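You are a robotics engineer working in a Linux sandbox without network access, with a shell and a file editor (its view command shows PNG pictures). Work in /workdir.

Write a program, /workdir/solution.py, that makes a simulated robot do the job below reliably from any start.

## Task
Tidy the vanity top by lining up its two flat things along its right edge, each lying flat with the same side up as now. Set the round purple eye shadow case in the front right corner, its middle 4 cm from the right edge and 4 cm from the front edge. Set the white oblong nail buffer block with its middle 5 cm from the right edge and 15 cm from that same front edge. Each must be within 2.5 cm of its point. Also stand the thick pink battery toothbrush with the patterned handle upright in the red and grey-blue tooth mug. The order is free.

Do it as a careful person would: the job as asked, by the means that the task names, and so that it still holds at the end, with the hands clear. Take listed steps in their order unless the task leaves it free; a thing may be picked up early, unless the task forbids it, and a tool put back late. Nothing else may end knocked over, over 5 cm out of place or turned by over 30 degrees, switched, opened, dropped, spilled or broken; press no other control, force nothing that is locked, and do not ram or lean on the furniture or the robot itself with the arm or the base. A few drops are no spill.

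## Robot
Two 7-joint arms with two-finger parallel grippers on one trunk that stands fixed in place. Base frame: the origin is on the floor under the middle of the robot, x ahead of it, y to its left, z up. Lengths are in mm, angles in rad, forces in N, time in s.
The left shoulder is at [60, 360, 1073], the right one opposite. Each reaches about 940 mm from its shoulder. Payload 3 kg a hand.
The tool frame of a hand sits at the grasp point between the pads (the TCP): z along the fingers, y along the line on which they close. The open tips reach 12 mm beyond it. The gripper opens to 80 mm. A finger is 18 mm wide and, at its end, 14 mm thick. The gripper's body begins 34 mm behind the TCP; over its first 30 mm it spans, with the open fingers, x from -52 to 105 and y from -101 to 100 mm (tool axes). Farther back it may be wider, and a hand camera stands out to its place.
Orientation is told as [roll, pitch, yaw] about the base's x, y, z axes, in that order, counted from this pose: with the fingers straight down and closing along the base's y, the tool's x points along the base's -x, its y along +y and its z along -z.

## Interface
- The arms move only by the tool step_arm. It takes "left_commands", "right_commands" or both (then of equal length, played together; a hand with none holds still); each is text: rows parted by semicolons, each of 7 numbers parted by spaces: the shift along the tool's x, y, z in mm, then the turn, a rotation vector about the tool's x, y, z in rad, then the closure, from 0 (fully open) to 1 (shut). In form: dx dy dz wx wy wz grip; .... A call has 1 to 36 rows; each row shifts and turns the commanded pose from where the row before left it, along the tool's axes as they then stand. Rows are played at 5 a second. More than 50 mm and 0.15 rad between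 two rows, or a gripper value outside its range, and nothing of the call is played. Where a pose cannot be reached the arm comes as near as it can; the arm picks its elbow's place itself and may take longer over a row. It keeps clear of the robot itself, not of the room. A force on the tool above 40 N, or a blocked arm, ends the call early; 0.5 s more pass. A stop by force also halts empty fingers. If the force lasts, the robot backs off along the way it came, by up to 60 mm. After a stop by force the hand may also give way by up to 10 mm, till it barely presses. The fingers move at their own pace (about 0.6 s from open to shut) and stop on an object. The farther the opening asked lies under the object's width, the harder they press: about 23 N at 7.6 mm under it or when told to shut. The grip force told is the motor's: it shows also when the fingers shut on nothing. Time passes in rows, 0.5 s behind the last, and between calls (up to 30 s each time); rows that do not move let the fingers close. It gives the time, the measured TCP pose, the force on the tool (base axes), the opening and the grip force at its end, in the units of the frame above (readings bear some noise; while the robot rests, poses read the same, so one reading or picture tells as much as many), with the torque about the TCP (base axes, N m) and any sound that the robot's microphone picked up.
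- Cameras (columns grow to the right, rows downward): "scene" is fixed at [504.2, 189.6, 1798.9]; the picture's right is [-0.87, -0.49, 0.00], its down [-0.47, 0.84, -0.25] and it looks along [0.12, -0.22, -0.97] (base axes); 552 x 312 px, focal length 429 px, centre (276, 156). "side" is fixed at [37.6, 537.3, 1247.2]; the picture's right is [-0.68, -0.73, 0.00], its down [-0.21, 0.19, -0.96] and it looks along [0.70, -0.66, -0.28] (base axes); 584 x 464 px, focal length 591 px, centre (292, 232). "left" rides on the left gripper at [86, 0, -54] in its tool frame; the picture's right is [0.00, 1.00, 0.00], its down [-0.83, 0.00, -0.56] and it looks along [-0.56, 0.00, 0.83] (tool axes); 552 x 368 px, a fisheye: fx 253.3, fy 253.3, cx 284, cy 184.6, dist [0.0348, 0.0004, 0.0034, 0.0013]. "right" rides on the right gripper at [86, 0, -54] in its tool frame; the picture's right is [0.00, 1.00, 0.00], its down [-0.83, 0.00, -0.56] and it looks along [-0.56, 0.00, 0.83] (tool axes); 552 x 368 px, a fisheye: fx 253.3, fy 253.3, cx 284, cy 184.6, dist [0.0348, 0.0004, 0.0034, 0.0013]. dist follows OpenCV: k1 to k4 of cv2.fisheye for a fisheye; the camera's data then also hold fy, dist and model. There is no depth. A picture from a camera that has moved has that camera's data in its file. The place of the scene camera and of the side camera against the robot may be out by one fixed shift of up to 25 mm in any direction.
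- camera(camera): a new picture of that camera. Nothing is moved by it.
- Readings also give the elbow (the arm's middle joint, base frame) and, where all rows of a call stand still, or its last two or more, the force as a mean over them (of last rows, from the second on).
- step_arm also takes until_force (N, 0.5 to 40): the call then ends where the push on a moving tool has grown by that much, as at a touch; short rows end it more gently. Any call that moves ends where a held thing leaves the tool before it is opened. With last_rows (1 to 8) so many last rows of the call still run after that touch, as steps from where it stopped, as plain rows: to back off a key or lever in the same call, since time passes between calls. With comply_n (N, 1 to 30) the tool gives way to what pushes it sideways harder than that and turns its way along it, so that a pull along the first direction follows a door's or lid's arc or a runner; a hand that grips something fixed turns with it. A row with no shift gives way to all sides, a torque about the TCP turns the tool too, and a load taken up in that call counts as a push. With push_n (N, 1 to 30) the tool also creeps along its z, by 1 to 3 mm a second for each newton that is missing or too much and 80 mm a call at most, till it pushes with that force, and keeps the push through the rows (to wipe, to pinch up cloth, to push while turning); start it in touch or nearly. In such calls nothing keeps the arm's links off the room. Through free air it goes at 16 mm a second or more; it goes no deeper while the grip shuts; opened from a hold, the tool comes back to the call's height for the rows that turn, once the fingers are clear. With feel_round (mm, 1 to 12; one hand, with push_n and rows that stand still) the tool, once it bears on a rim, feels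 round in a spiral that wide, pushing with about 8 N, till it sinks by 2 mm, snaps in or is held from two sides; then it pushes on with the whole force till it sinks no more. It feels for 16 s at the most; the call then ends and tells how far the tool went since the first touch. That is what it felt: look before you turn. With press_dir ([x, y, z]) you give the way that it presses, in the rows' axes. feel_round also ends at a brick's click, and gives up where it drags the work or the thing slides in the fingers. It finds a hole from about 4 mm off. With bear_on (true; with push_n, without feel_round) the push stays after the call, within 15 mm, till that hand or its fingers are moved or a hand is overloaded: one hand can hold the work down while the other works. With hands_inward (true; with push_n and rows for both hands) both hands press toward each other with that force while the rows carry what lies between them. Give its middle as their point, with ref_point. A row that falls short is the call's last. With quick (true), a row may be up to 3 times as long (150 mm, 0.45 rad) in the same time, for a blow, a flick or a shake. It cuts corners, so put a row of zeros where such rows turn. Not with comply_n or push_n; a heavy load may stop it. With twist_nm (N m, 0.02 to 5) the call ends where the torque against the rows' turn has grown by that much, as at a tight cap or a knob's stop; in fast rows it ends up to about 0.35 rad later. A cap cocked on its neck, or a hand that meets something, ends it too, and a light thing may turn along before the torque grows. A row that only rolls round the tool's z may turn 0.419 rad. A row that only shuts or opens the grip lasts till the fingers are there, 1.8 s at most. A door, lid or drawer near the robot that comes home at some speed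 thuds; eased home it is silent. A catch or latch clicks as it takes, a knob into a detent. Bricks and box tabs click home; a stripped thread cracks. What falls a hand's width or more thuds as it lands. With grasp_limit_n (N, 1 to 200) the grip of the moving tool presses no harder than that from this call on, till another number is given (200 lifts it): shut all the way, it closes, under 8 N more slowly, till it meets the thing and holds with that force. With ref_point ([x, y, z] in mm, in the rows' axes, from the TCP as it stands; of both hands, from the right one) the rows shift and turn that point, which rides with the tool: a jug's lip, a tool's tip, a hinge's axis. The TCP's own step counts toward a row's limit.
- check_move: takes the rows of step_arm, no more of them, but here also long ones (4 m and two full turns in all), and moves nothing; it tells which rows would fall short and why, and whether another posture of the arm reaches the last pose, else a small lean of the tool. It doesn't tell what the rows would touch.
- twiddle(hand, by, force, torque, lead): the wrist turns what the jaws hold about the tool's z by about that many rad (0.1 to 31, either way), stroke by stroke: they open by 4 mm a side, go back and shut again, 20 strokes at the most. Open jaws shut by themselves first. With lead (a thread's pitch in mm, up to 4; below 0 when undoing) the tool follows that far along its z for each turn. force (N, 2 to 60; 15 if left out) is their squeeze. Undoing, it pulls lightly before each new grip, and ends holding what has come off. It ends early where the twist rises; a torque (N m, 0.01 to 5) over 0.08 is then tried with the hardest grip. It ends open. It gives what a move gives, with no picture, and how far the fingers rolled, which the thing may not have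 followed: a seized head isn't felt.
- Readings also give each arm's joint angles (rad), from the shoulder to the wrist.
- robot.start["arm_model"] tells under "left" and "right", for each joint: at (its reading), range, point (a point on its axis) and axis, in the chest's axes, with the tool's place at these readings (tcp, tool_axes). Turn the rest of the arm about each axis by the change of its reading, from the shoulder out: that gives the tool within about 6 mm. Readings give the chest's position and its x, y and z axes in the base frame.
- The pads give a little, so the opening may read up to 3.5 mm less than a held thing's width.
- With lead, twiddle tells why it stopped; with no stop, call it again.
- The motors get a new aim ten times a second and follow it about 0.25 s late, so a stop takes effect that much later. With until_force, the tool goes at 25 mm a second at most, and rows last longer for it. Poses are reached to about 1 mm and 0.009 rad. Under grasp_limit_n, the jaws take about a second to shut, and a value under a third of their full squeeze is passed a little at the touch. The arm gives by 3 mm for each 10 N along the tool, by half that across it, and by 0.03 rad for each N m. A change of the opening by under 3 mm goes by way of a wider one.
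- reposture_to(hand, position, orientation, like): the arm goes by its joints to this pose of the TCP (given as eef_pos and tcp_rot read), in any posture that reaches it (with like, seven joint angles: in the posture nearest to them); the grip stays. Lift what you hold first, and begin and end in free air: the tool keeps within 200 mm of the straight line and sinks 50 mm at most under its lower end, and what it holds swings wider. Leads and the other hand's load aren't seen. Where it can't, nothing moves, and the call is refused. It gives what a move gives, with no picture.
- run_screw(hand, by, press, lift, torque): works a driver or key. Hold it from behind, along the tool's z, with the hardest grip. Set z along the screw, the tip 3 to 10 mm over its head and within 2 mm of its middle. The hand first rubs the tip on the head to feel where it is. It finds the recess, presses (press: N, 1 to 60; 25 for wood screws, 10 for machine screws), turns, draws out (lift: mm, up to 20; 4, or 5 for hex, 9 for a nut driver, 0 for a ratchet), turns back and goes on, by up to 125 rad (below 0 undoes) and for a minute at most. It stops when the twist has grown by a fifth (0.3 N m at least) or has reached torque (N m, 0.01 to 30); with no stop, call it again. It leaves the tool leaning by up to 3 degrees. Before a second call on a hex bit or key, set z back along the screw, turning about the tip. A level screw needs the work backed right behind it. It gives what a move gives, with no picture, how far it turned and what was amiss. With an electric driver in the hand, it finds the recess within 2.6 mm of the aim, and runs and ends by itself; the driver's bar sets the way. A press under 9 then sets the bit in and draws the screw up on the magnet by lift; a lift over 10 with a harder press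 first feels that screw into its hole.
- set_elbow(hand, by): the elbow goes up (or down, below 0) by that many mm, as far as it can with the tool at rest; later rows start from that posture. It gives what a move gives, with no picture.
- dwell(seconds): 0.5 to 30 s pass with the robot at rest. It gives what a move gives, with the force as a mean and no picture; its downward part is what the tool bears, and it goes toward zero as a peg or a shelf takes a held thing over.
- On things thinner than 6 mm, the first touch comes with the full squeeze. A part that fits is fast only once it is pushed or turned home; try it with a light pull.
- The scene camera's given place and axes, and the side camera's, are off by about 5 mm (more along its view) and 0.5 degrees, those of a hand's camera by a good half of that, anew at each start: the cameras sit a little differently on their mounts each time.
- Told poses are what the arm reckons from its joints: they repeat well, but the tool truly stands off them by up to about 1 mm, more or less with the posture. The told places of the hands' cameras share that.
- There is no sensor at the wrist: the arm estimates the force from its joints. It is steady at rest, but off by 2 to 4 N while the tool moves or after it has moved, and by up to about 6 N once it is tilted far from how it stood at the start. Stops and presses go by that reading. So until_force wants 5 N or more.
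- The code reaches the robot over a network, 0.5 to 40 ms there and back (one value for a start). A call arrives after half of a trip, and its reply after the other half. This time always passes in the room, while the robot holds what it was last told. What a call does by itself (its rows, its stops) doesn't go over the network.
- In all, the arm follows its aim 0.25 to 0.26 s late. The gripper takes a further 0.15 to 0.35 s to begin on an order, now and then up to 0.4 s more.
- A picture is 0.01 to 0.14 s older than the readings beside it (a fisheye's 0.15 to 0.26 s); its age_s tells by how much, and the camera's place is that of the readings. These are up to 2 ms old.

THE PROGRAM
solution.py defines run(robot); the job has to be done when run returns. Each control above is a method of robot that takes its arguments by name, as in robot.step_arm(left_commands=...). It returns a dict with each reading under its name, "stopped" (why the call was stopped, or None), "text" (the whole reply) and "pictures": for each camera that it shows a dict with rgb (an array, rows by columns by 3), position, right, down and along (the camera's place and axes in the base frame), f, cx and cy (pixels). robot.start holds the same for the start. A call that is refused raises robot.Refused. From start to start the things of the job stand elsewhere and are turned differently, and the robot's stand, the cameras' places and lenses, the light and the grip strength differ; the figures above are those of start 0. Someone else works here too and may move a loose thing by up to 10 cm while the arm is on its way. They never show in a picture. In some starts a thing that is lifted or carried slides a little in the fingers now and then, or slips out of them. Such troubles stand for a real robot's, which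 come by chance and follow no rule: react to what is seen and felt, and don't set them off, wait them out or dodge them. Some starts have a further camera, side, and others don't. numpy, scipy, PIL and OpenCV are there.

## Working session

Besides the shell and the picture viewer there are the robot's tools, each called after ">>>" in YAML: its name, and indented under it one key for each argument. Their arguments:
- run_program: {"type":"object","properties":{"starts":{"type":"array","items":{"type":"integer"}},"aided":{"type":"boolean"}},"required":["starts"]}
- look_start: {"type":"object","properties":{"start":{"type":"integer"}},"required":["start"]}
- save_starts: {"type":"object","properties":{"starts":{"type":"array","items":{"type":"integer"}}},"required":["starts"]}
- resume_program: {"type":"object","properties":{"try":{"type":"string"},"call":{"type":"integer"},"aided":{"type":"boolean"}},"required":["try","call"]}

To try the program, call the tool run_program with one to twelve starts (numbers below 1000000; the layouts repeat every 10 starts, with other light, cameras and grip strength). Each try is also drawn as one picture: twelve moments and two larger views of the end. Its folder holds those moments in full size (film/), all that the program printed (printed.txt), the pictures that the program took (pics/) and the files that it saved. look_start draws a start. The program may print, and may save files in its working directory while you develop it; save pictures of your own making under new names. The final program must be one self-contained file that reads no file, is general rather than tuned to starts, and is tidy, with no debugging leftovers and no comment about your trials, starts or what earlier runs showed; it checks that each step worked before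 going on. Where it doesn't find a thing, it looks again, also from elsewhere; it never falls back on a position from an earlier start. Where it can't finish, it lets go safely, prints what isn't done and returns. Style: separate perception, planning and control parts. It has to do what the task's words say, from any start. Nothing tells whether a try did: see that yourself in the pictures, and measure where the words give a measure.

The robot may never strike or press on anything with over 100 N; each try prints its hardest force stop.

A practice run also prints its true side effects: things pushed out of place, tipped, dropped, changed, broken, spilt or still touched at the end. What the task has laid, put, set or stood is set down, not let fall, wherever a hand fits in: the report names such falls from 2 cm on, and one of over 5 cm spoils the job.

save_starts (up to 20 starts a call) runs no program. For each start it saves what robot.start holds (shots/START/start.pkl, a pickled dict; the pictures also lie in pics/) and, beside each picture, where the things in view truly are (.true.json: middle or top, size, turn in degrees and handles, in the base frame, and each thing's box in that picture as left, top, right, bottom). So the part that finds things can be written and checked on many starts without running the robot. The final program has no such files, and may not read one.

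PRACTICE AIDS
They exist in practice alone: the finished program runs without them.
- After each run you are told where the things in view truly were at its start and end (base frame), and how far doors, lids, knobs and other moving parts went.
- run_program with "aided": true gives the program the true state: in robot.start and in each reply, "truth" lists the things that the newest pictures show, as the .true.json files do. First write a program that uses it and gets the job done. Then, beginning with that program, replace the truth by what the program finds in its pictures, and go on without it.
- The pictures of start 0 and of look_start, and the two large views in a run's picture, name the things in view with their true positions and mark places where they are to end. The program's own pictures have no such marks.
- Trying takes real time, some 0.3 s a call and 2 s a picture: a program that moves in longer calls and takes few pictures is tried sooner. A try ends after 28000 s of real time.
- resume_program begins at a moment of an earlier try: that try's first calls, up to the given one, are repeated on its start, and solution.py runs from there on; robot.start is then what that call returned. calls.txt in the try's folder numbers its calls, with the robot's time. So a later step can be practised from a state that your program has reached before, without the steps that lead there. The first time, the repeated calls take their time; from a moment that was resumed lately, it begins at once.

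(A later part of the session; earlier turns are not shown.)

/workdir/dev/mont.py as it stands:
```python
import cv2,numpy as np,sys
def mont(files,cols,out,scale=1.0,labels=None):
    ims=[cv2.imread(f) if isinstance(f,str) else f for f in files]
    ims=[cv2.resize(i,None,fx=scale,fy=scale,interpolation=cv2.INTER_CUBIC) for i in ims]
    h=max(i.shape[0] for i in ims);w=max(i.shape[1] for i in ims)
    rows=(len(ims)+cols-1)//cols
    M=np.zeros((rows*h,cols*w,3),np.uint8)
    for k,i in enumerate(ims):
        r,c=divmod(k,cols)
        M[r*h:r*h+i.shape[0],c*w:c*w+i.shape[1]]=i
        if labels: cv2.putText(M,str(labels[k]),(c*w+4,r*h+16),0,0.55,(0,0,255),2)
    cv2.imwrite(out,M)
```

View /workdir/dev/m_scene.png

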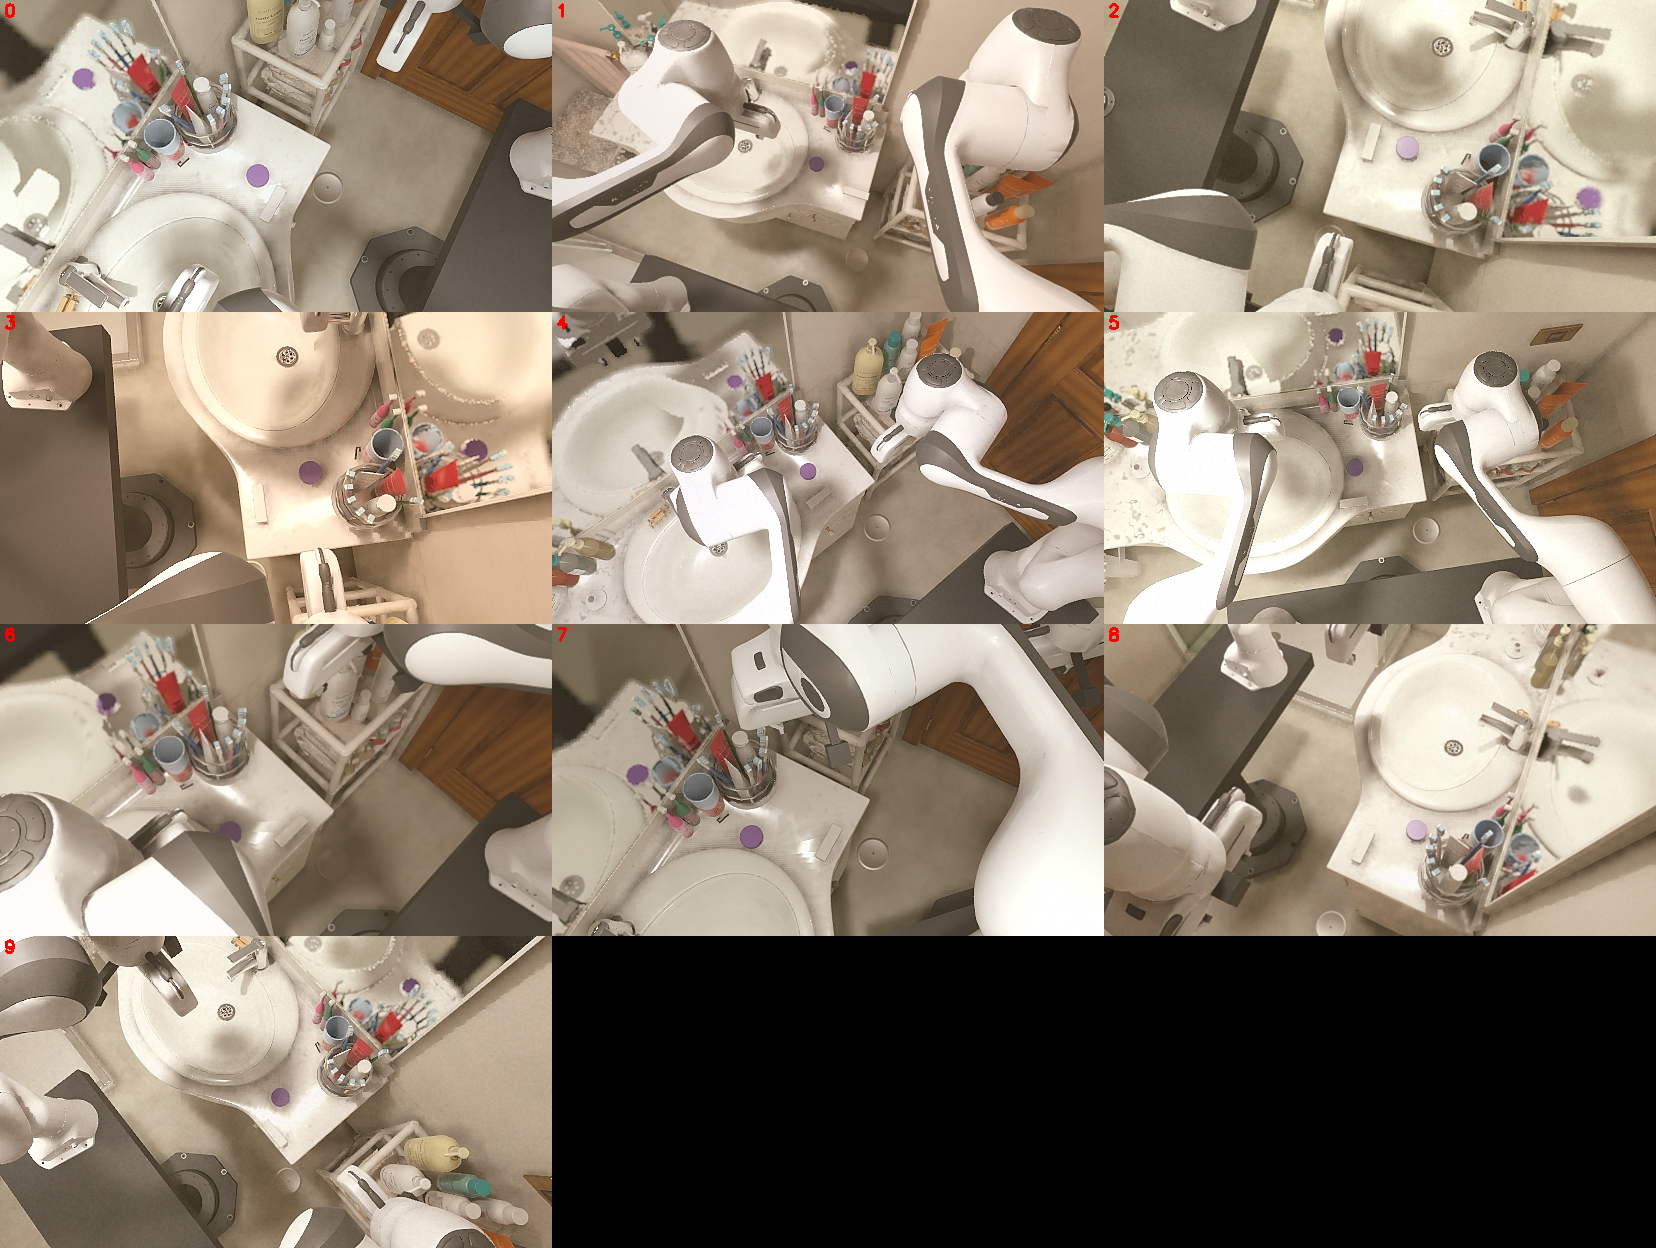

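View /workdir/dev/m_side.png

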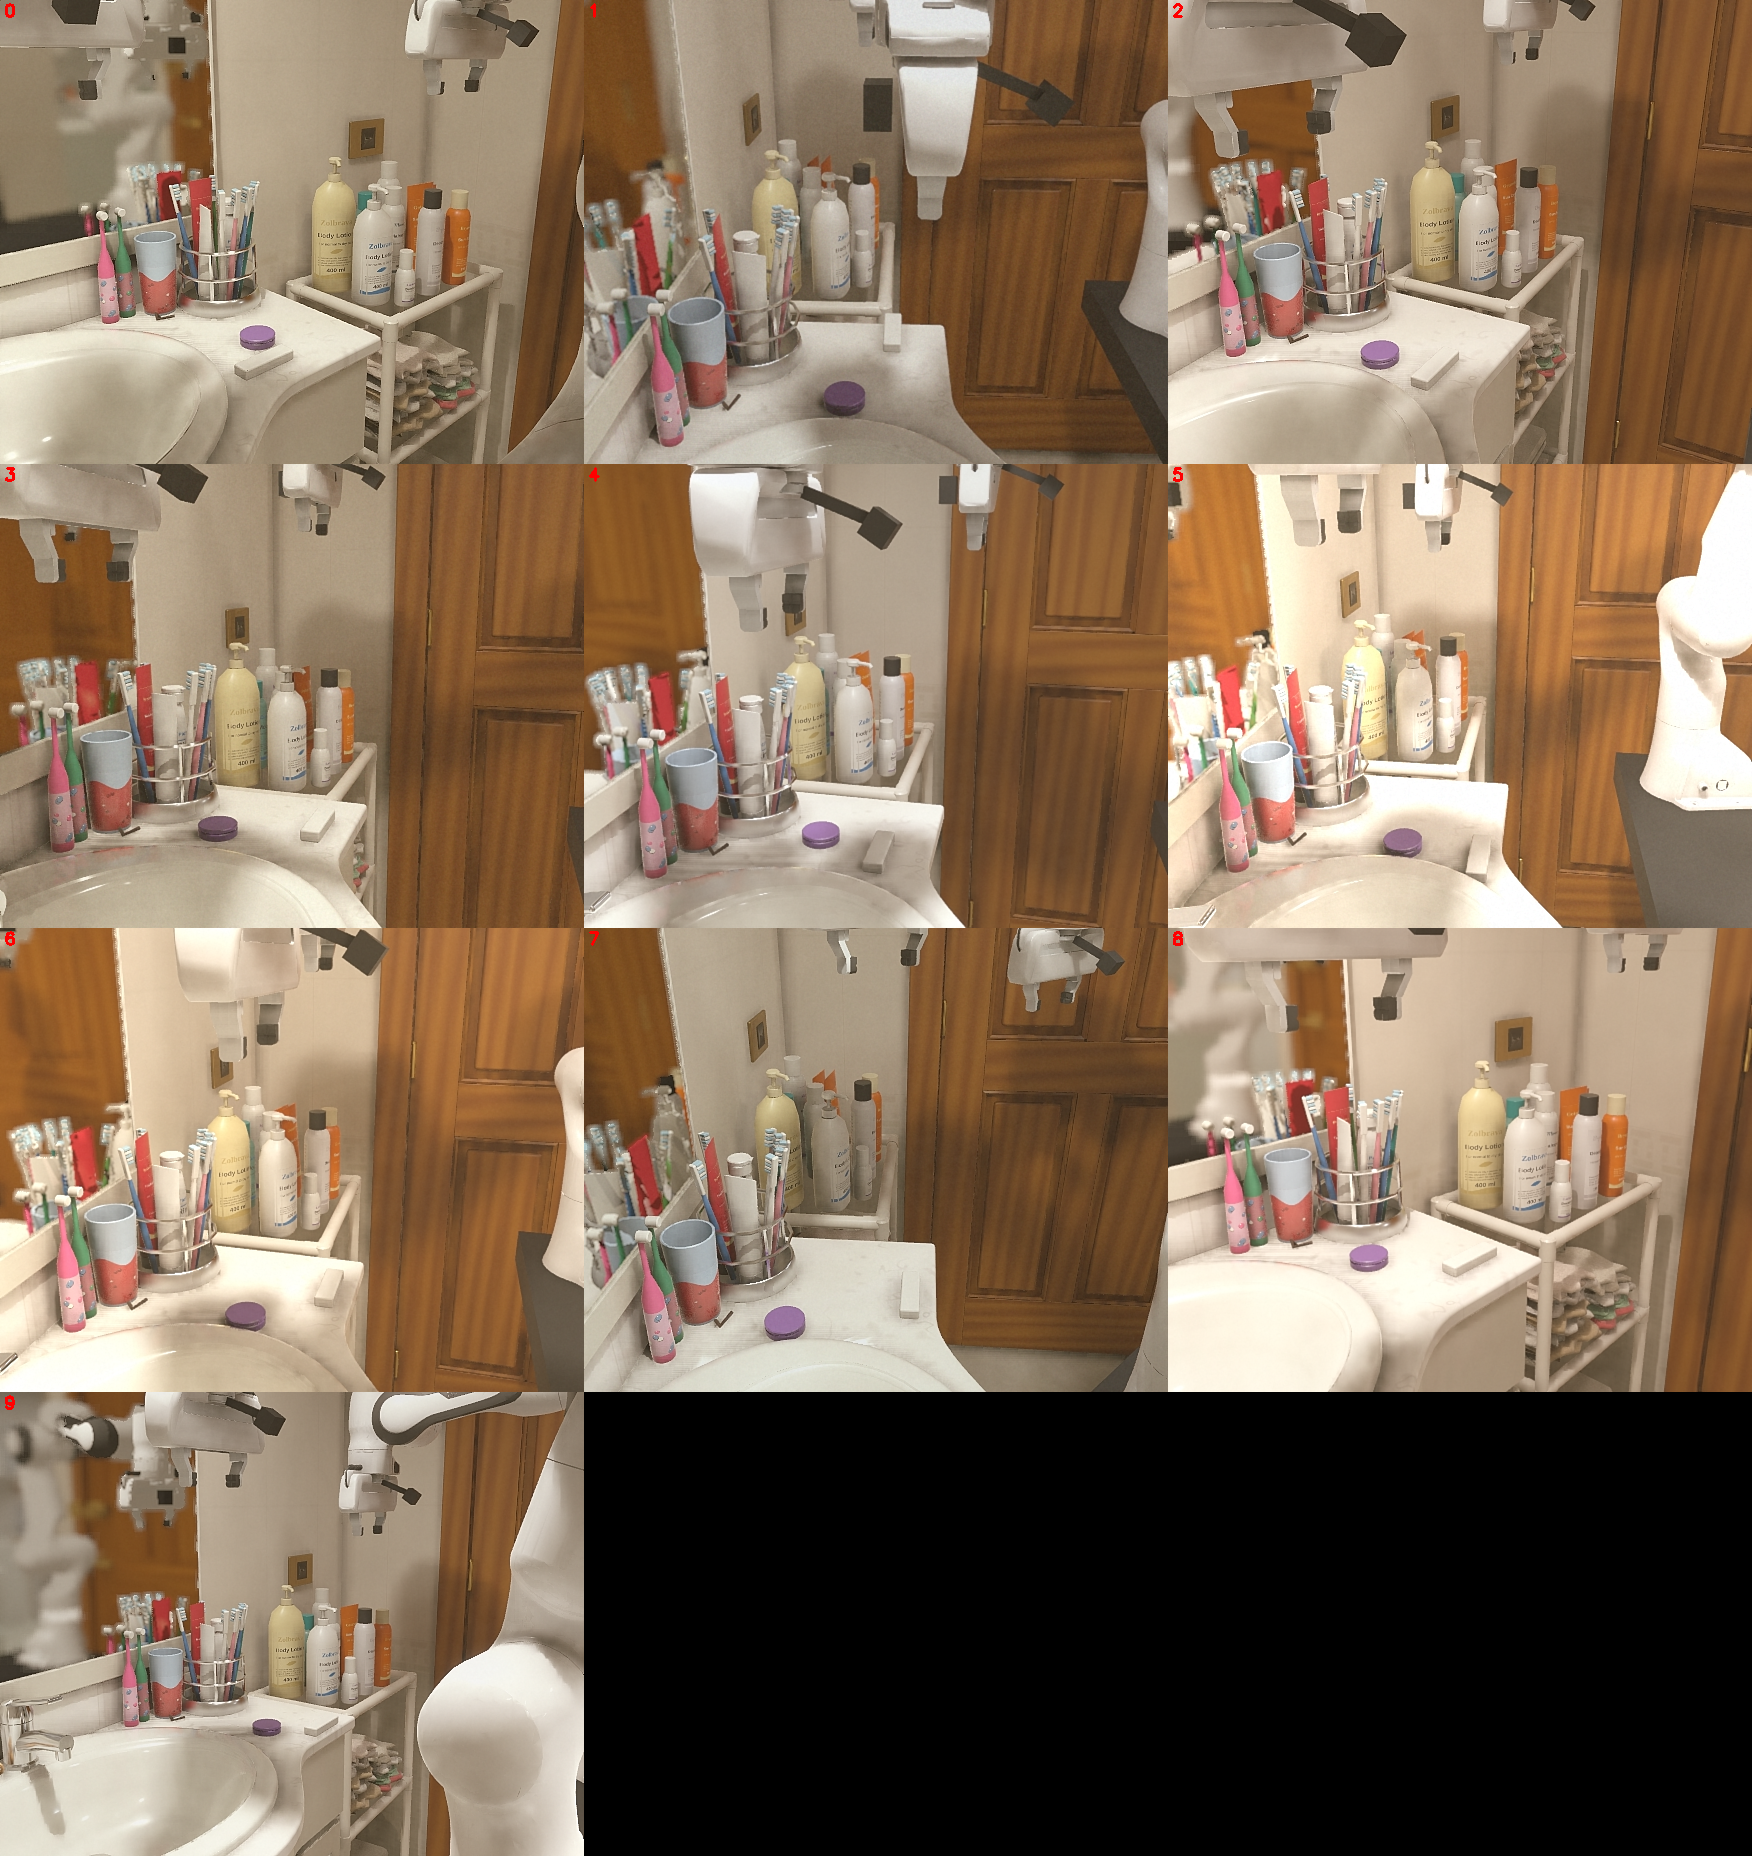

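```bash
cd /workdir; cat > dev/tab.py <<'E'
import json,pickle,sys,glob,os
def truth(i):
    T={}
    for f in sorted(glob.glob(f'shots/{i}/pics/*.true.json')):
        for t in json.load(open(f))['things']:
            T.setdefault(t['name'],t)
    return T
if __name__=='__main__':
  for i in sorted(int(x) for x in os.listdir('shots')):
    T=truth(i); s=pickle.load(open(f'shots/{i}/start.pkl','rb'))
    print(i, 'top',T['vanity right top']['top'],T['vanity right top']['size'],T['vanity right top']['yaw'],list(s['pictures']), s['left_eef_pos'],s['right_eef_pos'])
    for n in ['nail buffer','eye shadow case','battery toothbrush','tooth mug']:
        t=T.get(n); print('    ',n,t and (t['centre'],t['size'],t['yaw']))
E
python3 dev/tab.py
```

```text
0 top [650.0, 0.0, 830.0] [200.0, 220.0] -90.0 ['scene', 'right', 'left', 'side'] [574.3, 332.1, 1202.5] [503.0, -221.9, 1191.7]
     nail buffer ([577.0, 76.0, 838.0], [85.0, 26.0, 16.0], -90.0)
     eye shadow case ([638.0, 37.0, 835.0], [52.0, 52.0, 10.0], -12.0)
     battery toothbrush ([856.0, 157.0, 919.0], [28.0, 28.0, 178.0], -90.0)
     tooth mug ([839.0, 78.0, 893.0], [66.0, 63.0, 125.0], -90.0)
1 top [600.0, -50.0, 830.0] [200.0, 220.0] -90.0 ['scene', 'right', 'left', 'side'] [525.6, 174.2, 1171.1] [599.0, -256.4, 1246.9]
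     nail buffer ([555.0, -122.0, 838.0], [85.0, 26.0, 16.0], -90.0)
     eye shadow case ([612.0, 34.0, 835.0], [52.0, 52.0, 10.0], -83.0)
     battery toothbrush ([806.0, 107.0, 919.0], [28.0, 28.0, 178.0], -90.0)
     tooth mug ([789.0, 28.0, 893.0], [66.0, 63.0, 125.0], -90.0)
2 top [600.0, 0.0, 830.0] [200.0, 220.0] -90.0 ['scene', 'right', 'left', 'side'] [522.8, 324.1, 1193.3] [564.3, -243.4, 1211.8]
     nail buffer ([537.0, 71.0, 838.0], [85.0, 26.0, 16.0], -90.0)
     eye shadow case ([619.0, 79.0, 835.0], [52.0, 52.0, 10.0], -70.0)
     battery toothbrush ([806.0, 157.0, 919.0], [28.0, 28.0, 178.0], -90.0)
     tooth mug ([789.0, 78.0, 893.0], [66.0, 63.0, 125.0], -90.0)
3 top [600.0, -50.0, 830.0] [200.0, 220.0] -90.0 ['scene', 'right', 'left', 'side'] [639.5, 252.7, 1168.0] [585.9, -252.9, 1238.3]
     nail buffer ([519.0, -43.0, 838.0], [85.0, 26.0, 16.0], -90.0)
     eye shadow case ([640.0, 10.0, 835.0], [52.0, 52.0, 10.0], -90.0)
     battery toothbrush ([806.0, 107.0, 919.0], [28.0, 28.0, 178.0], -90.0)
     tooth mug ([789.0, 28.0, 893.0], [66.0, 63.0, 125.0], -90.0)
4 top [650.0, -100.0, 830.0] [200.0, 220.0] -90.0 ['scene', 'right', 'left', 'side'] [639.3, 167.4, 1184.0] [493.5, -218.4, 1226.8]
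     nail buffer ([592.0, -40.0, 838.0], [85.0, 26.0, 16.0], -90.0)
     eye shadow case ([679.0, -65.0, 835.0], [52.0, 52.0, 10.0], -17.0)
     battery toothbrush ([856.0, 57.0, 919.0], [28.0, 28.0, 178.0], -90.0)
     tooth mug ([839.0, -22.0, 893.0], [66.0, 63.0, 125.0], -90.0)
5 top [500.0, -50.0, 830.0] [200.0, 220.0] -90.0 ['scene', 'right', 'left', 'side'] [500.2, 257.1, 1268.2] [493.4, -215.8, 1206.5]
     nail buffer ([402.0, 59.0, 838.0], [85.0, 26.0, 16.0], -90.0)
     eye shadow case ([506.0, 41.0, 835.0], [52.0, 52.0, 10.0], 95.0)
     battery toothbrush ([706.0, 107.0, 919.0], [28.0, 28.0, 178.0], -90.0)
     tooth mug ([689.0, 28.0, 893.0], [66.0, 63.0, 125.0], -90.0)
6 top [550.0, 0.0, 830.0] [200.0, 220.0] -90.0 ['scene', 'right', 'left', 'side'] [479.2, 258.1, 1212.9] [507.0, -137.3, 1267.4]
     nail buffer ([460.0, -6.0, 838.0], [85.0, 26.0, 16.0], -90.0)
     eye shadow case ([549.0, 95.0, 835.0], [52.0, 52.0, 10.0], -109.0)
     battery toothbrush ([756.0, 157.0, 919.0], [28.0, 28.0, 178.0], -90.0)
     tooth mug ([739.0, 78.0, 893.0], [66.0, 63.0, 125.0], -90.0)
7 top [459.0, 531.0, 830.0] [200.0, 220.0] -45.0 ['scene', 'right', 'left', 'side'] [449.0, 482.5, 1268.8] [476.4, 91.2, 1169.9]
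     nail buffer ([377.0, 488.0, 838.0], [85.0, 26.0, 16.0], -45.0)
     eye shadow case ([439.0, 650.0, 835.0], [52.0, 52.0, 10.0], 130.0)
     battery toothbrush ([494.0, 787.0, 919.0], [28.0, 28.0, 178.0], -45.0)
     tooth mug ([538.0, 719.0, 893.0], [66.0, 63.0, 125.0], -45.0)
8 top [700.0, -50.0, 830.0] [200.0, 220.0] -90.0 ['scene', 'right', 'left', 'side'] [514.4, 202.1, 1192.0] [548.7, -301.2, 1214.7]
     nail buffer ([638.0, -80.0, 838.0], [85.0, 26.0, 16.0], -90.0)
     eye shadow case ([740.0, 10.0, 835.0], [52.0, 52.0, 10.0], -90.0)
     battery toothbrush ([906.0, 107.0, 919.0], [28.0, 28.0, 178.0], -90.0)
     tooth mug ([889.0, 28.0, 893.0], [66.0, 63.0, 125.0], -90.0)
9 top [600.0, -50.0, 830.0] [200.0, 220.0] -90.0 ['scene', 'right', 'left', 'side'] [501.6, 228.2, 1270.3] [527.2, -303.0, 1182.0]
     nail buffer ([497.0, -64.0, 838.0], [85.0, 26.0, 16.0], -90.0)
     eye shadow case ([574.0, 1.0, 835.0], [52.0, 52.0, 10.0], -118.0)
     battery toothbrush ([806.0, 107.0, 919.0], [28.0, 28.0, 178.0], -90.0)
     tooth mug ([789.0, 28.0, 893.0], [66.0, 63.0, 125.0], -90.0)
10 top [650.0, 0.0, 830.0] [200.0, 220.0] -90.0 ['scene', 'right', 'left', 'side'] [483.1, 295.7, 1224.1] [514.2, -189.2, 1202.9]
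     nail buffer ([577.0, 76.0, 838.0], [85.0, 26.0, 16.0], -90.0)
     eye shadow case ([638.0, 37.0, 835.0], [52.0, 52.0, 10.0], -12.0)
     battery toothbrush ([856.0, 157.0, 919.0], [28.0, 28.0, 178.0], -90.0)
     tooth mug ([839.0, 78.0, 893.0], [66.0, 63.0, 125.0], -90.0)
11 top [600.0, -50.0, 830.0] [200.0, 220.0] -90.0 ['scene', 'right', 'left', 'side'] [520.1, 255.2, 1166.2] [530.5, -218.5, 1260.1]
     nail buffer ([555.0, -122.0, 838.0], [85.0, 26.0, 16.0], -90.0)
     eye shadow case ([612.0, 34.0, 835.0], [52.0, 52.0, 10.0], -83.0)
     battery toothbrush ([806.0, 107.0, 919.0], [28.0, 28.0, 178.0], -90.0)
     tooth mug ([789.0, 28.0, 893.0], [66.0, 63.0, 125.0], -90.0)
12 top [600.0, 0.0, 830.0] [200.0, 220.0] -90.0 ['scene', 'right', 'left', 'side'] [552.7, 236.5, 1210.6] [550.4, -141.2, 1215.7]
     nail buffer ([537.0, 71.0, 838.0], [85.0, 26.0, 16.0], -90.0)
     eye shadow case ([619.0, 79.0, 835.0], [52.0, 52.0, 10.0], -70.0)
     battery toothbrush ([806.0, 157.0, 919.0], [28.0, 28.0, 178.0], -90.0)
     tooth mug ([789.0, 78.0, 893.0], [66.0, 63.0, 125.0], -90.0)
13 top [600.0, -50.0, 830.0] [200.0, 220.0] -90.0 ['scene', 'right', 'left', 'side'] [556.1, 270.4, 1222.7] [507.4, -279.9, 1171.9]
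     nail buffer ([519.0, -43.0, 838.0], [85.0, 26.0, 16.0], -90.0)
     eye shadow case ([640.0, 10.0, 835.0], [52.0, 52.0, 10.0], -90.0)
     battery toothbrush ([806.0, 107.0, 919.0], [28.0, 28.0, 178.0], -90.0)
     tooth mug ([789.0, 28.0, 893.0], [66.0, 63.0, 125.0], -90.0)
14 top [650.0, -100.0, 830.0] [200.0, 220.0] -90.0 ['scene', 'right', 'left', 'side'] [474.5, 100.8, 1214.0] [568.1, -375.2, 1183.0]
     nail buffer ([592.0, -40.0, 838.0], [85.0, 26.0, 16.0], -90.0)
     eye shadow case ([679.0, -65.0, 835.0], [52.0, 52.0, 10.0], -17.0)
     battery toothbrush ([856.0, 57.0, 919.0], [28.0, 28.0, 178.0], -90.0)
     tooth mug ([839.0, -22.0, 893.0], [66.0, 63.0, 125.0], -90.0)
15 top [500.0, -50.0, 830.0] [200.0, 220.0] -90.0 ['scene', 'right', 'left', 'side'] [522.8, 193.7, 1237.9] [505.8, -203.6, 1221.5]
     nail buffer ([402.0, 59.0, 838.0], [85.0, 26.0, 16.0], -90.0)
     eye shadow case ([506.0, 41.0, 835.0], [52.0, 52.0, 10.0], 95.0)
     battery toothbrush ([706.0, 107.0, 919.0], [28.0, 28.0, 178.0], -90.0)
     tooth mug ([689.0, 28.0, 893.0], [66.0, 63.0, 125.0], -90.0)
16 top [550.0, 0.0, 830.0] [200.0, 220.0] -90.0 ['scene', 'right', 'left', 'side'] [588.5, 306.3, 1197.7] [515.3, -216.0, 1272.9]
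     nail buffer ([460.0, -6.0, 838.0], [85.0, 26.0, 16.0], -90.0)
     eye shadow case ([549.0, 95.0, 835.0], [52.0, 52.0, 10.0], -109.0)
     battery toothbrush ([756.0, 157.0, 919.0], [28.0, 28.0, 178.0], -90.0)
     tooth mug ([739.0, 78.0, 893.0], [66.0, 63.0, 125.0], -90.0)
17 top [460.0, 530.0, 830.0] [200.0, 220.0] -45.0 ['scene', 'right', 'left', 'side'] [352.3, 429.6, 1178.8] [476.8, 88.8, 1234.9]
     nail buffer ([378.0, 488.0, 838.0], [85.0, 26.0, 16.0], -45.0)
     eye shadow case ([439.0, 650.0, 835.0], [52.0, 52.0, 10.0], 130.0)
     battery toothbrush ([494.0, 787.0, 919.0], [28.0, 28.0, 178.0], -45.0)
     tooth mug ([538.0, 719.0, 893.0], [66.0, 63.0, 125.0], -45.0)
18 top [700.0, -50.0, 830.0] [200.0, 220.0] -90.0 ['scene', 'right', 'left', 'side'] [575.1, 179.8, 1202.2] [593.2, -344.3, 1219.6]
     nail buffer ([638.0, -80.0, 838.0], [85.0, 26.0, 16.0], -90.0)
     eye shadow case ([740.0, 10.0, 835.0], [52.0, 52.0, 10.0], -90.0)
     battery toothbrush ([906.0, 107.0, 919.0], [28.0, 28.0, 178.0], -90.0)
     tooth mug ([889.0, 28.0, 893.0], [66.0, 63.0, 125.0], -90.0)
19 top [600.0, -50.0, 830.0] [200.0, 220.0] -90.0 ['scene', 'right', 'left', 'side'] [496.6, 163.1, 1255.4] [492.9, -186.5, 1177.7]
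     nail buffer ([497.0, -64.0, 838.0], [85.0, 26.0, 16.0], -90.0)
     eye shadow case ([574.0, 1.0, 835.0], [52.0, 52.0, 10.0], -118.0)
     battery toothbrush ([806.0, 107.0, 919.0], [28.0, 28.0, 178.0], -90.0)
     tooth mug ([789.0, 28.0, 893.0], [66.0, 63.0, 125.0], -90.0)
```

View /workdir/dev/m_right.png

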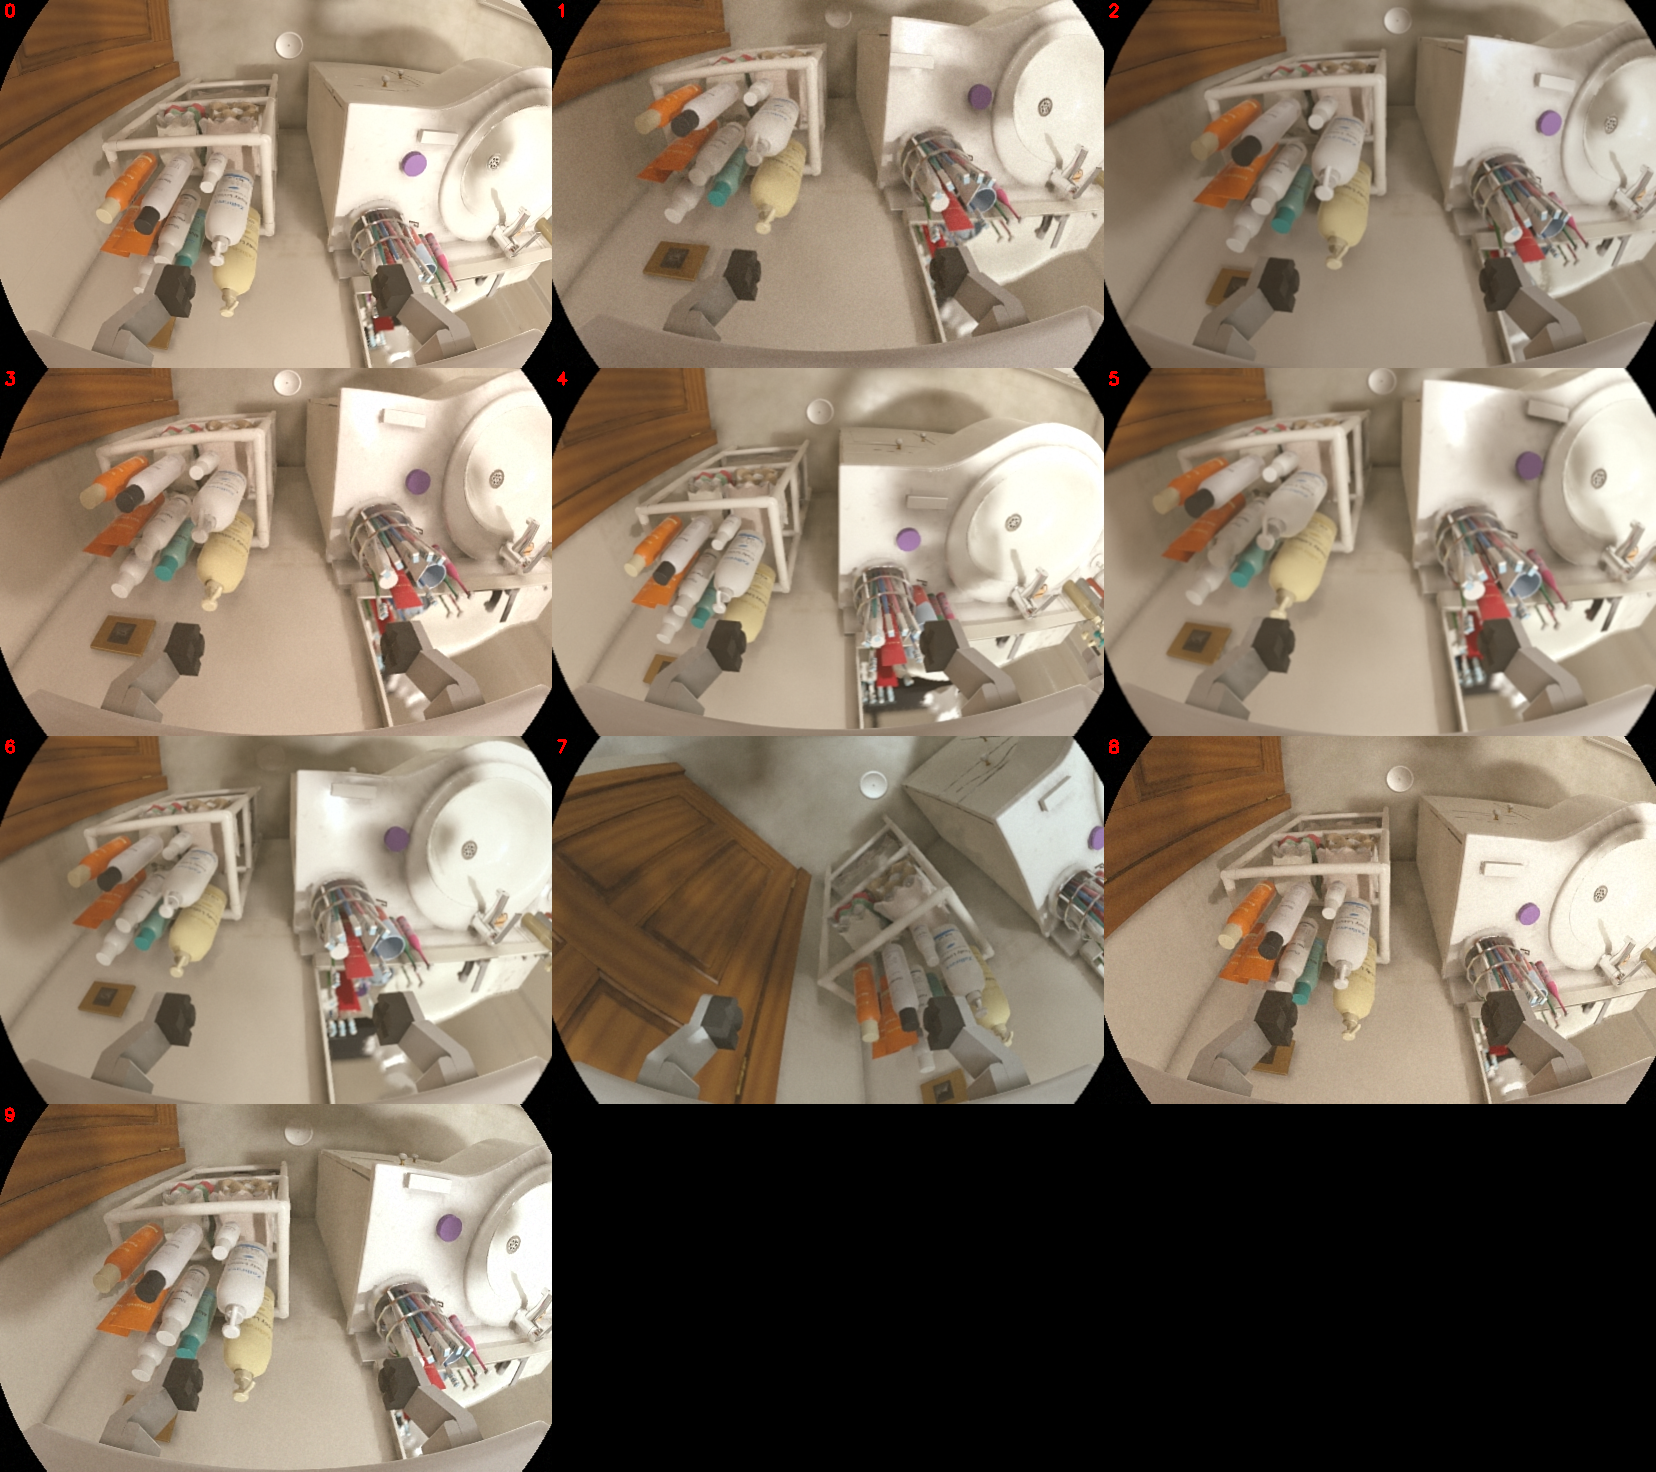

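View /workdir/dev/m_left.png

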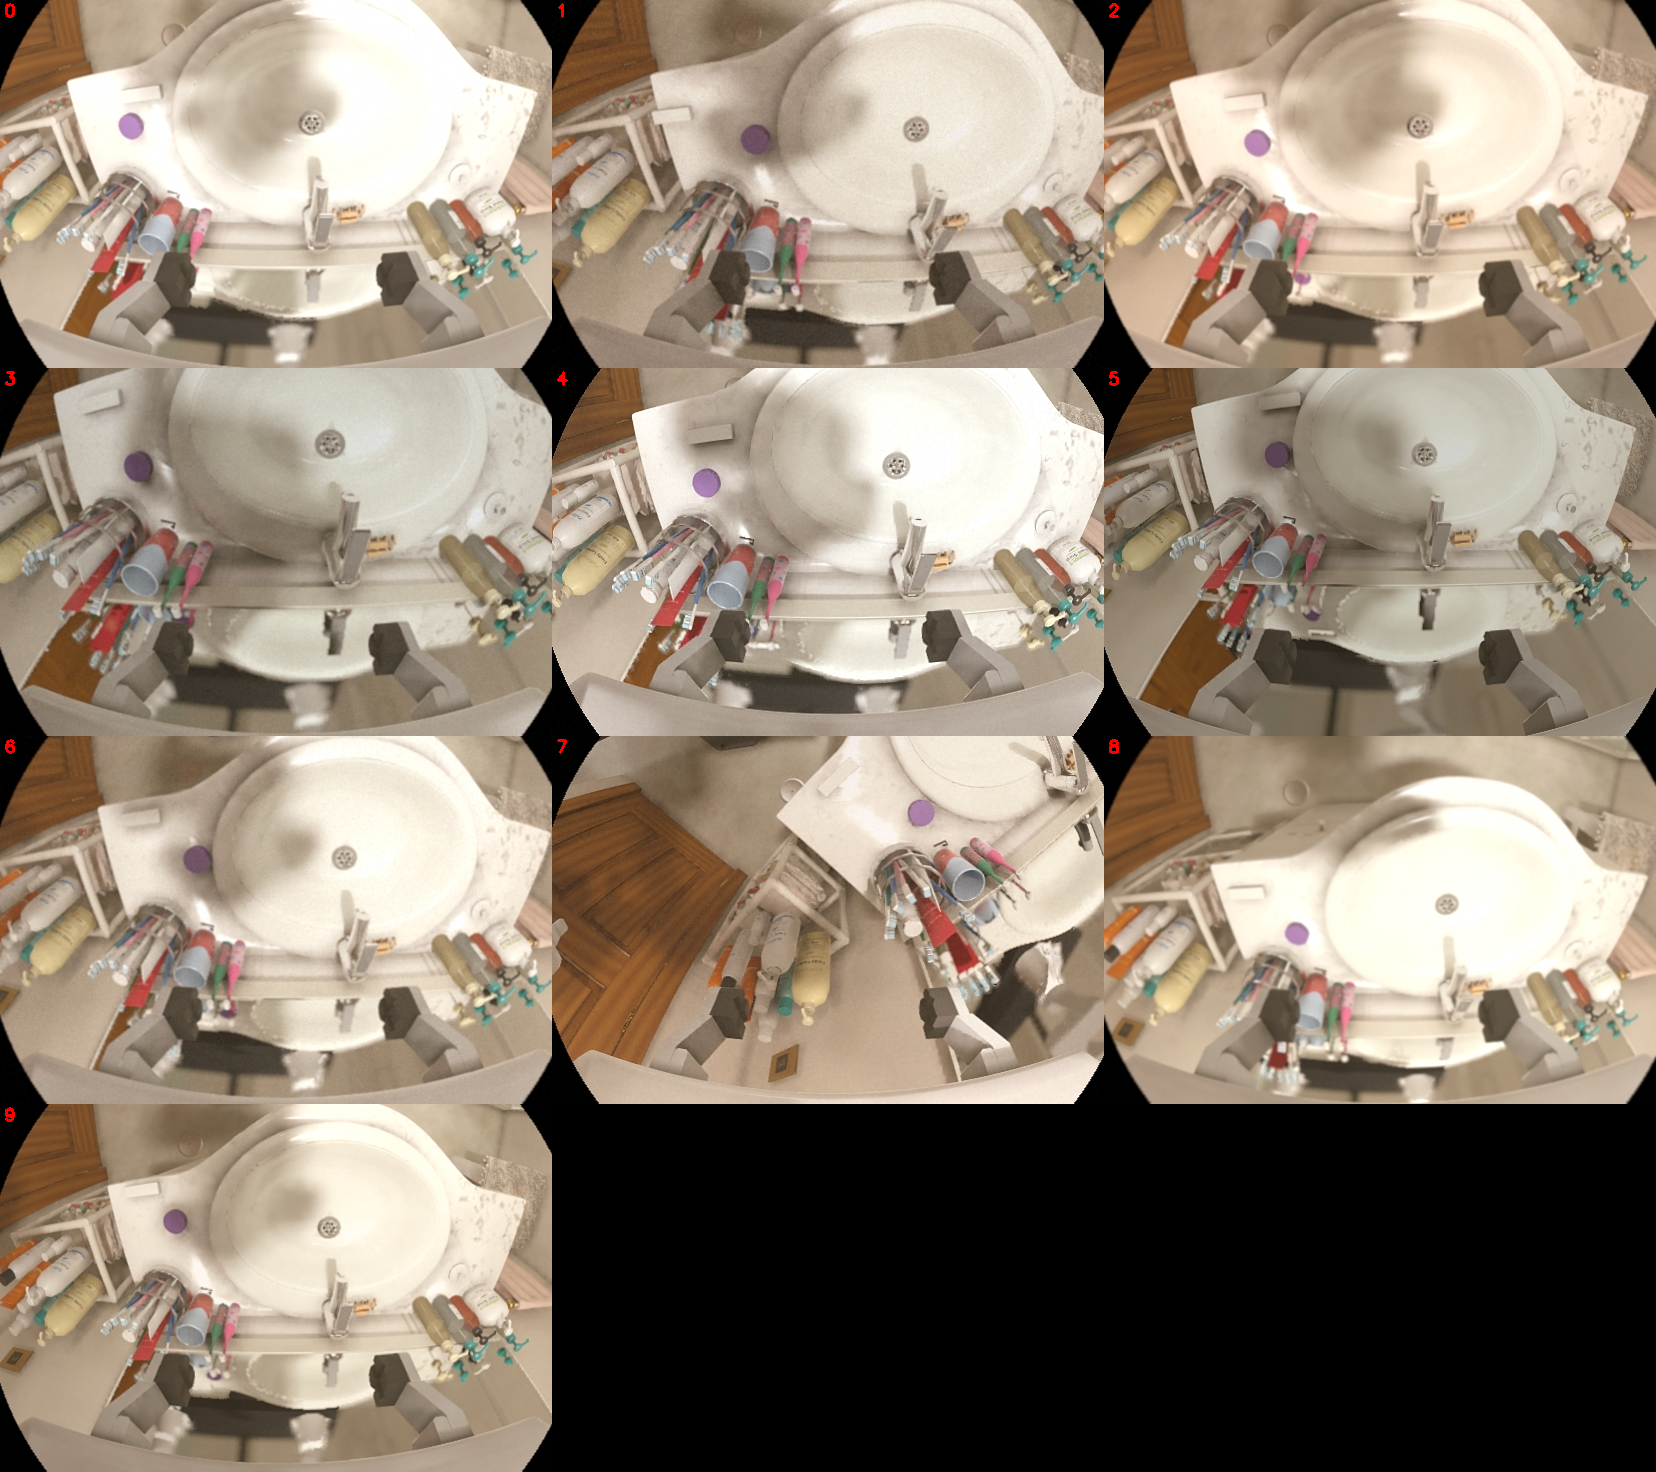

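```bash
cd /workdir; python3 -c "
import sys;sys.path.insert(0,'dev')
from mont import *
a=cv2.imread('shots/1/pics/000_side.png')[180:464,0:400]
b=cv2.imread('shots/0/pics/000_side.png')[150:434,20:420]
mont([a,b],1,'dev/z.png',3)
"
```

```text
(no output)
```

View /workdir/dev/z.png

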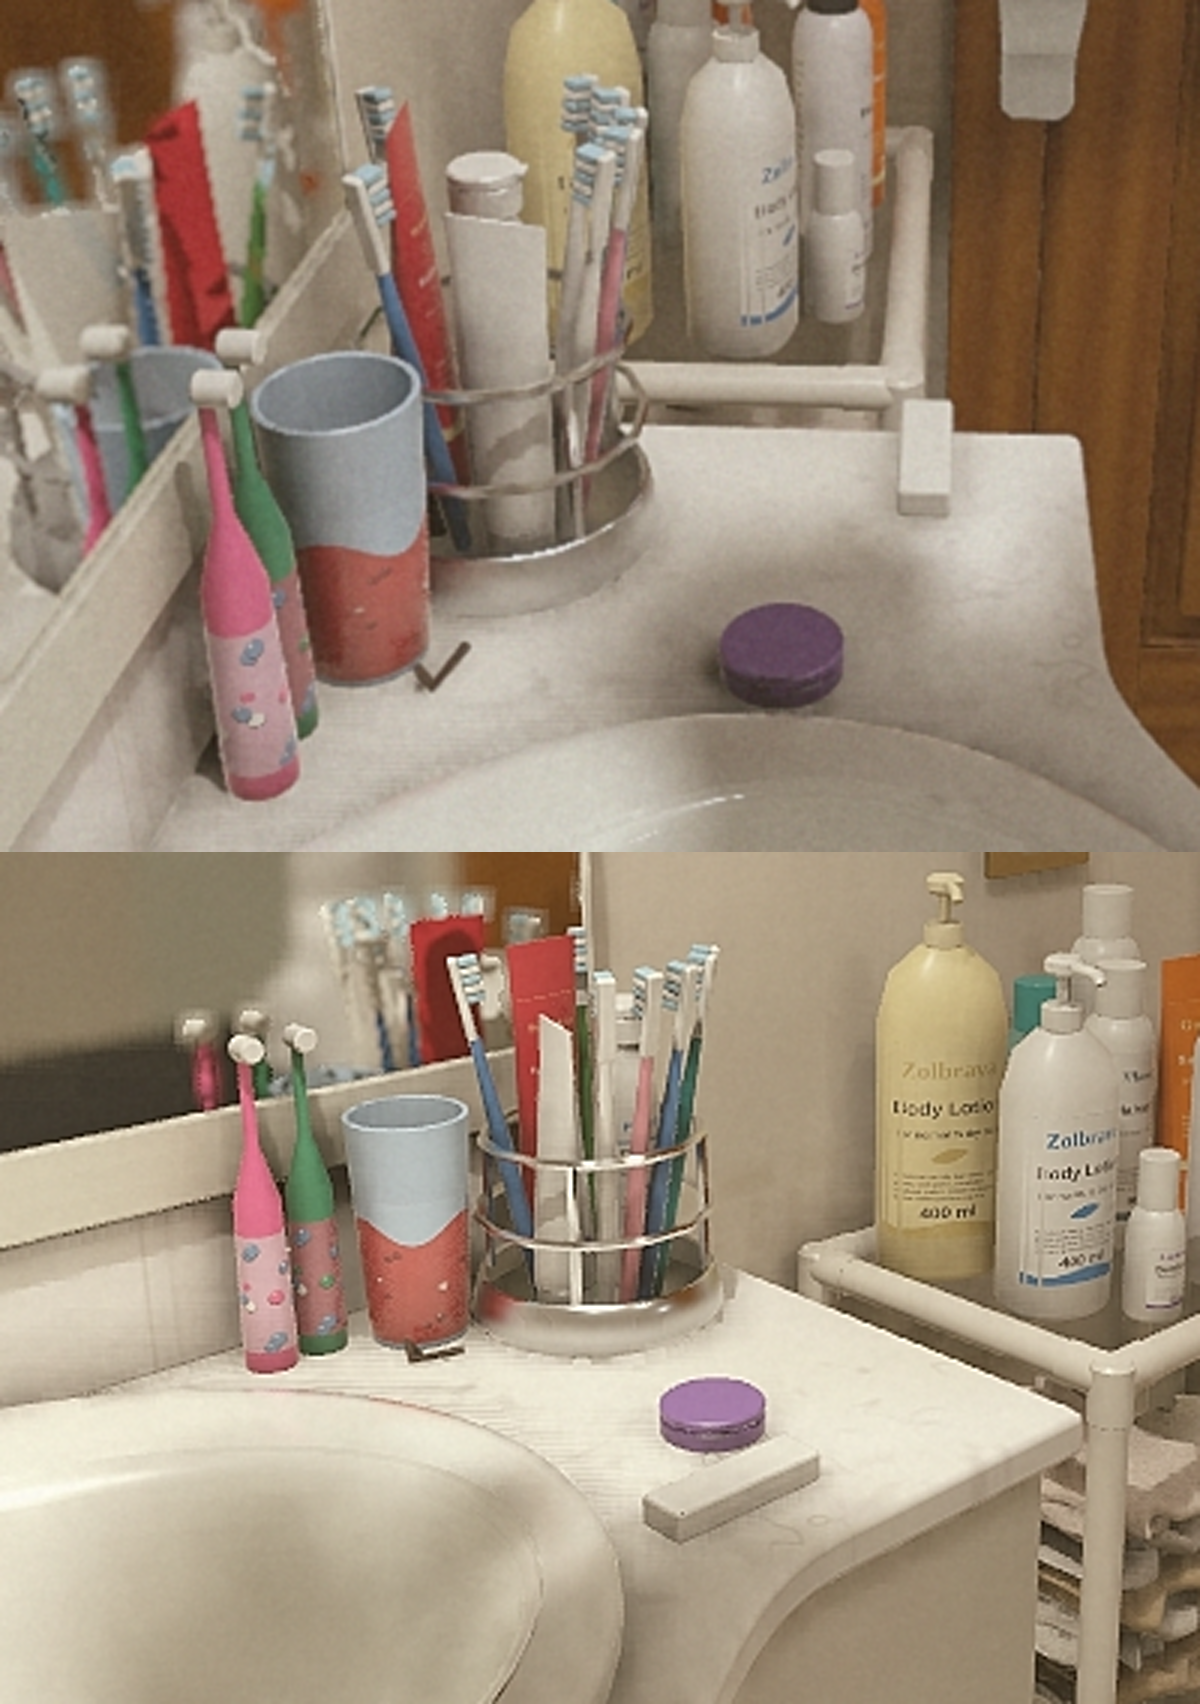

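```bash
cd /workdir; cat > solution.py <<'E'
import numpy as np, pickle
from scipy.spatial.transform import Rotation as Rot
R0=np.diag([-1.,1,-1])
def rot(rpy): return Rot.from_euler('xyz',rpy).as_matrix()@R0
class Arm:
    def __init__(s,robot,h): s.r=robot;s.h=h;s.last=robot.start;s.grip=0
    def pose(s): return np.array(s.last[s.h+'_eef_pos']),rot(s.last[s.h+'_tcp_rot'])
    def rows(s,p,R,step=40,turn=.12):
        p0,Ra=s.pose(); rv=Rot.from_matrix(Ra.T@R).as_rotvec()
        n=int(max(1,np.ceil(np.linalg.norm(p-p0)/step),np.ceil(np.linalg.norm(rv)/turn)))
        out=[]
        for i in range(n):
            Ri=Ra@Rot.from_rotvec(rv*i/n).as_matrix()
            out.append([*(Ri.T@(p-p0)/n),*(rv/n),s.grip])
        return '; '.join(' '.join('%.4f'%v for v in r) for r in out)
    def go(s,p,R,**k):
        s.last=s.r.step_arm(**{s.h+'_commands':s.rows(np.array(p,float),R)},**k)
        q,Q=s.pose(); print('go',p,'err',np.round(q-p,1),np.round(Rot.from_matrix(Q.T@R).as_rotvec(),3),s.last['stopped'],s.last['t'],list(s.last.get('pictures',{})))
def run(robot):
    L=Arm(robot,'left')
    print([m for m in dir(robot) if not m.startswith('_')])
    c=robot.check_move(left_commands=L.rows(np.array([700,200,1100.]),rot([0,-.5,0])));print(c)
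    c=robot.check_move(left_commands=L.rows(np.array([1100,-200,1100.]),rot([0,-.5,0]),step=100));print(c)
    L.go([680,250,1100],rot([0,-.4,0]));print(L.last['text']);print(L.last.keys())
    c=robot.camera(camera='left');print(c['text'],c.keys())
    for p,r in [([720,250,1050],[0,-.5,-.6]),([740,260,1000],[0,-.6,-.9]),([700,150,1030],[0,-.5,-.3]),([660,100,1000],[0,-.6,0]),([640,0,1080],[0,-.3,0]),([740,50,1130],[0,-.1,0]),([760,150,1130],[0,-.1,0]),([620,0,1000],[0,0.1,0]),([600,-50,1000],[0,0.2,0]),([620,37,920],[0,0,0]),([620,200,1150],[0,0,0])]:
        L.go(p,rot(r)); robot.camera(camera='left')
E
```

```text
(no output)
```

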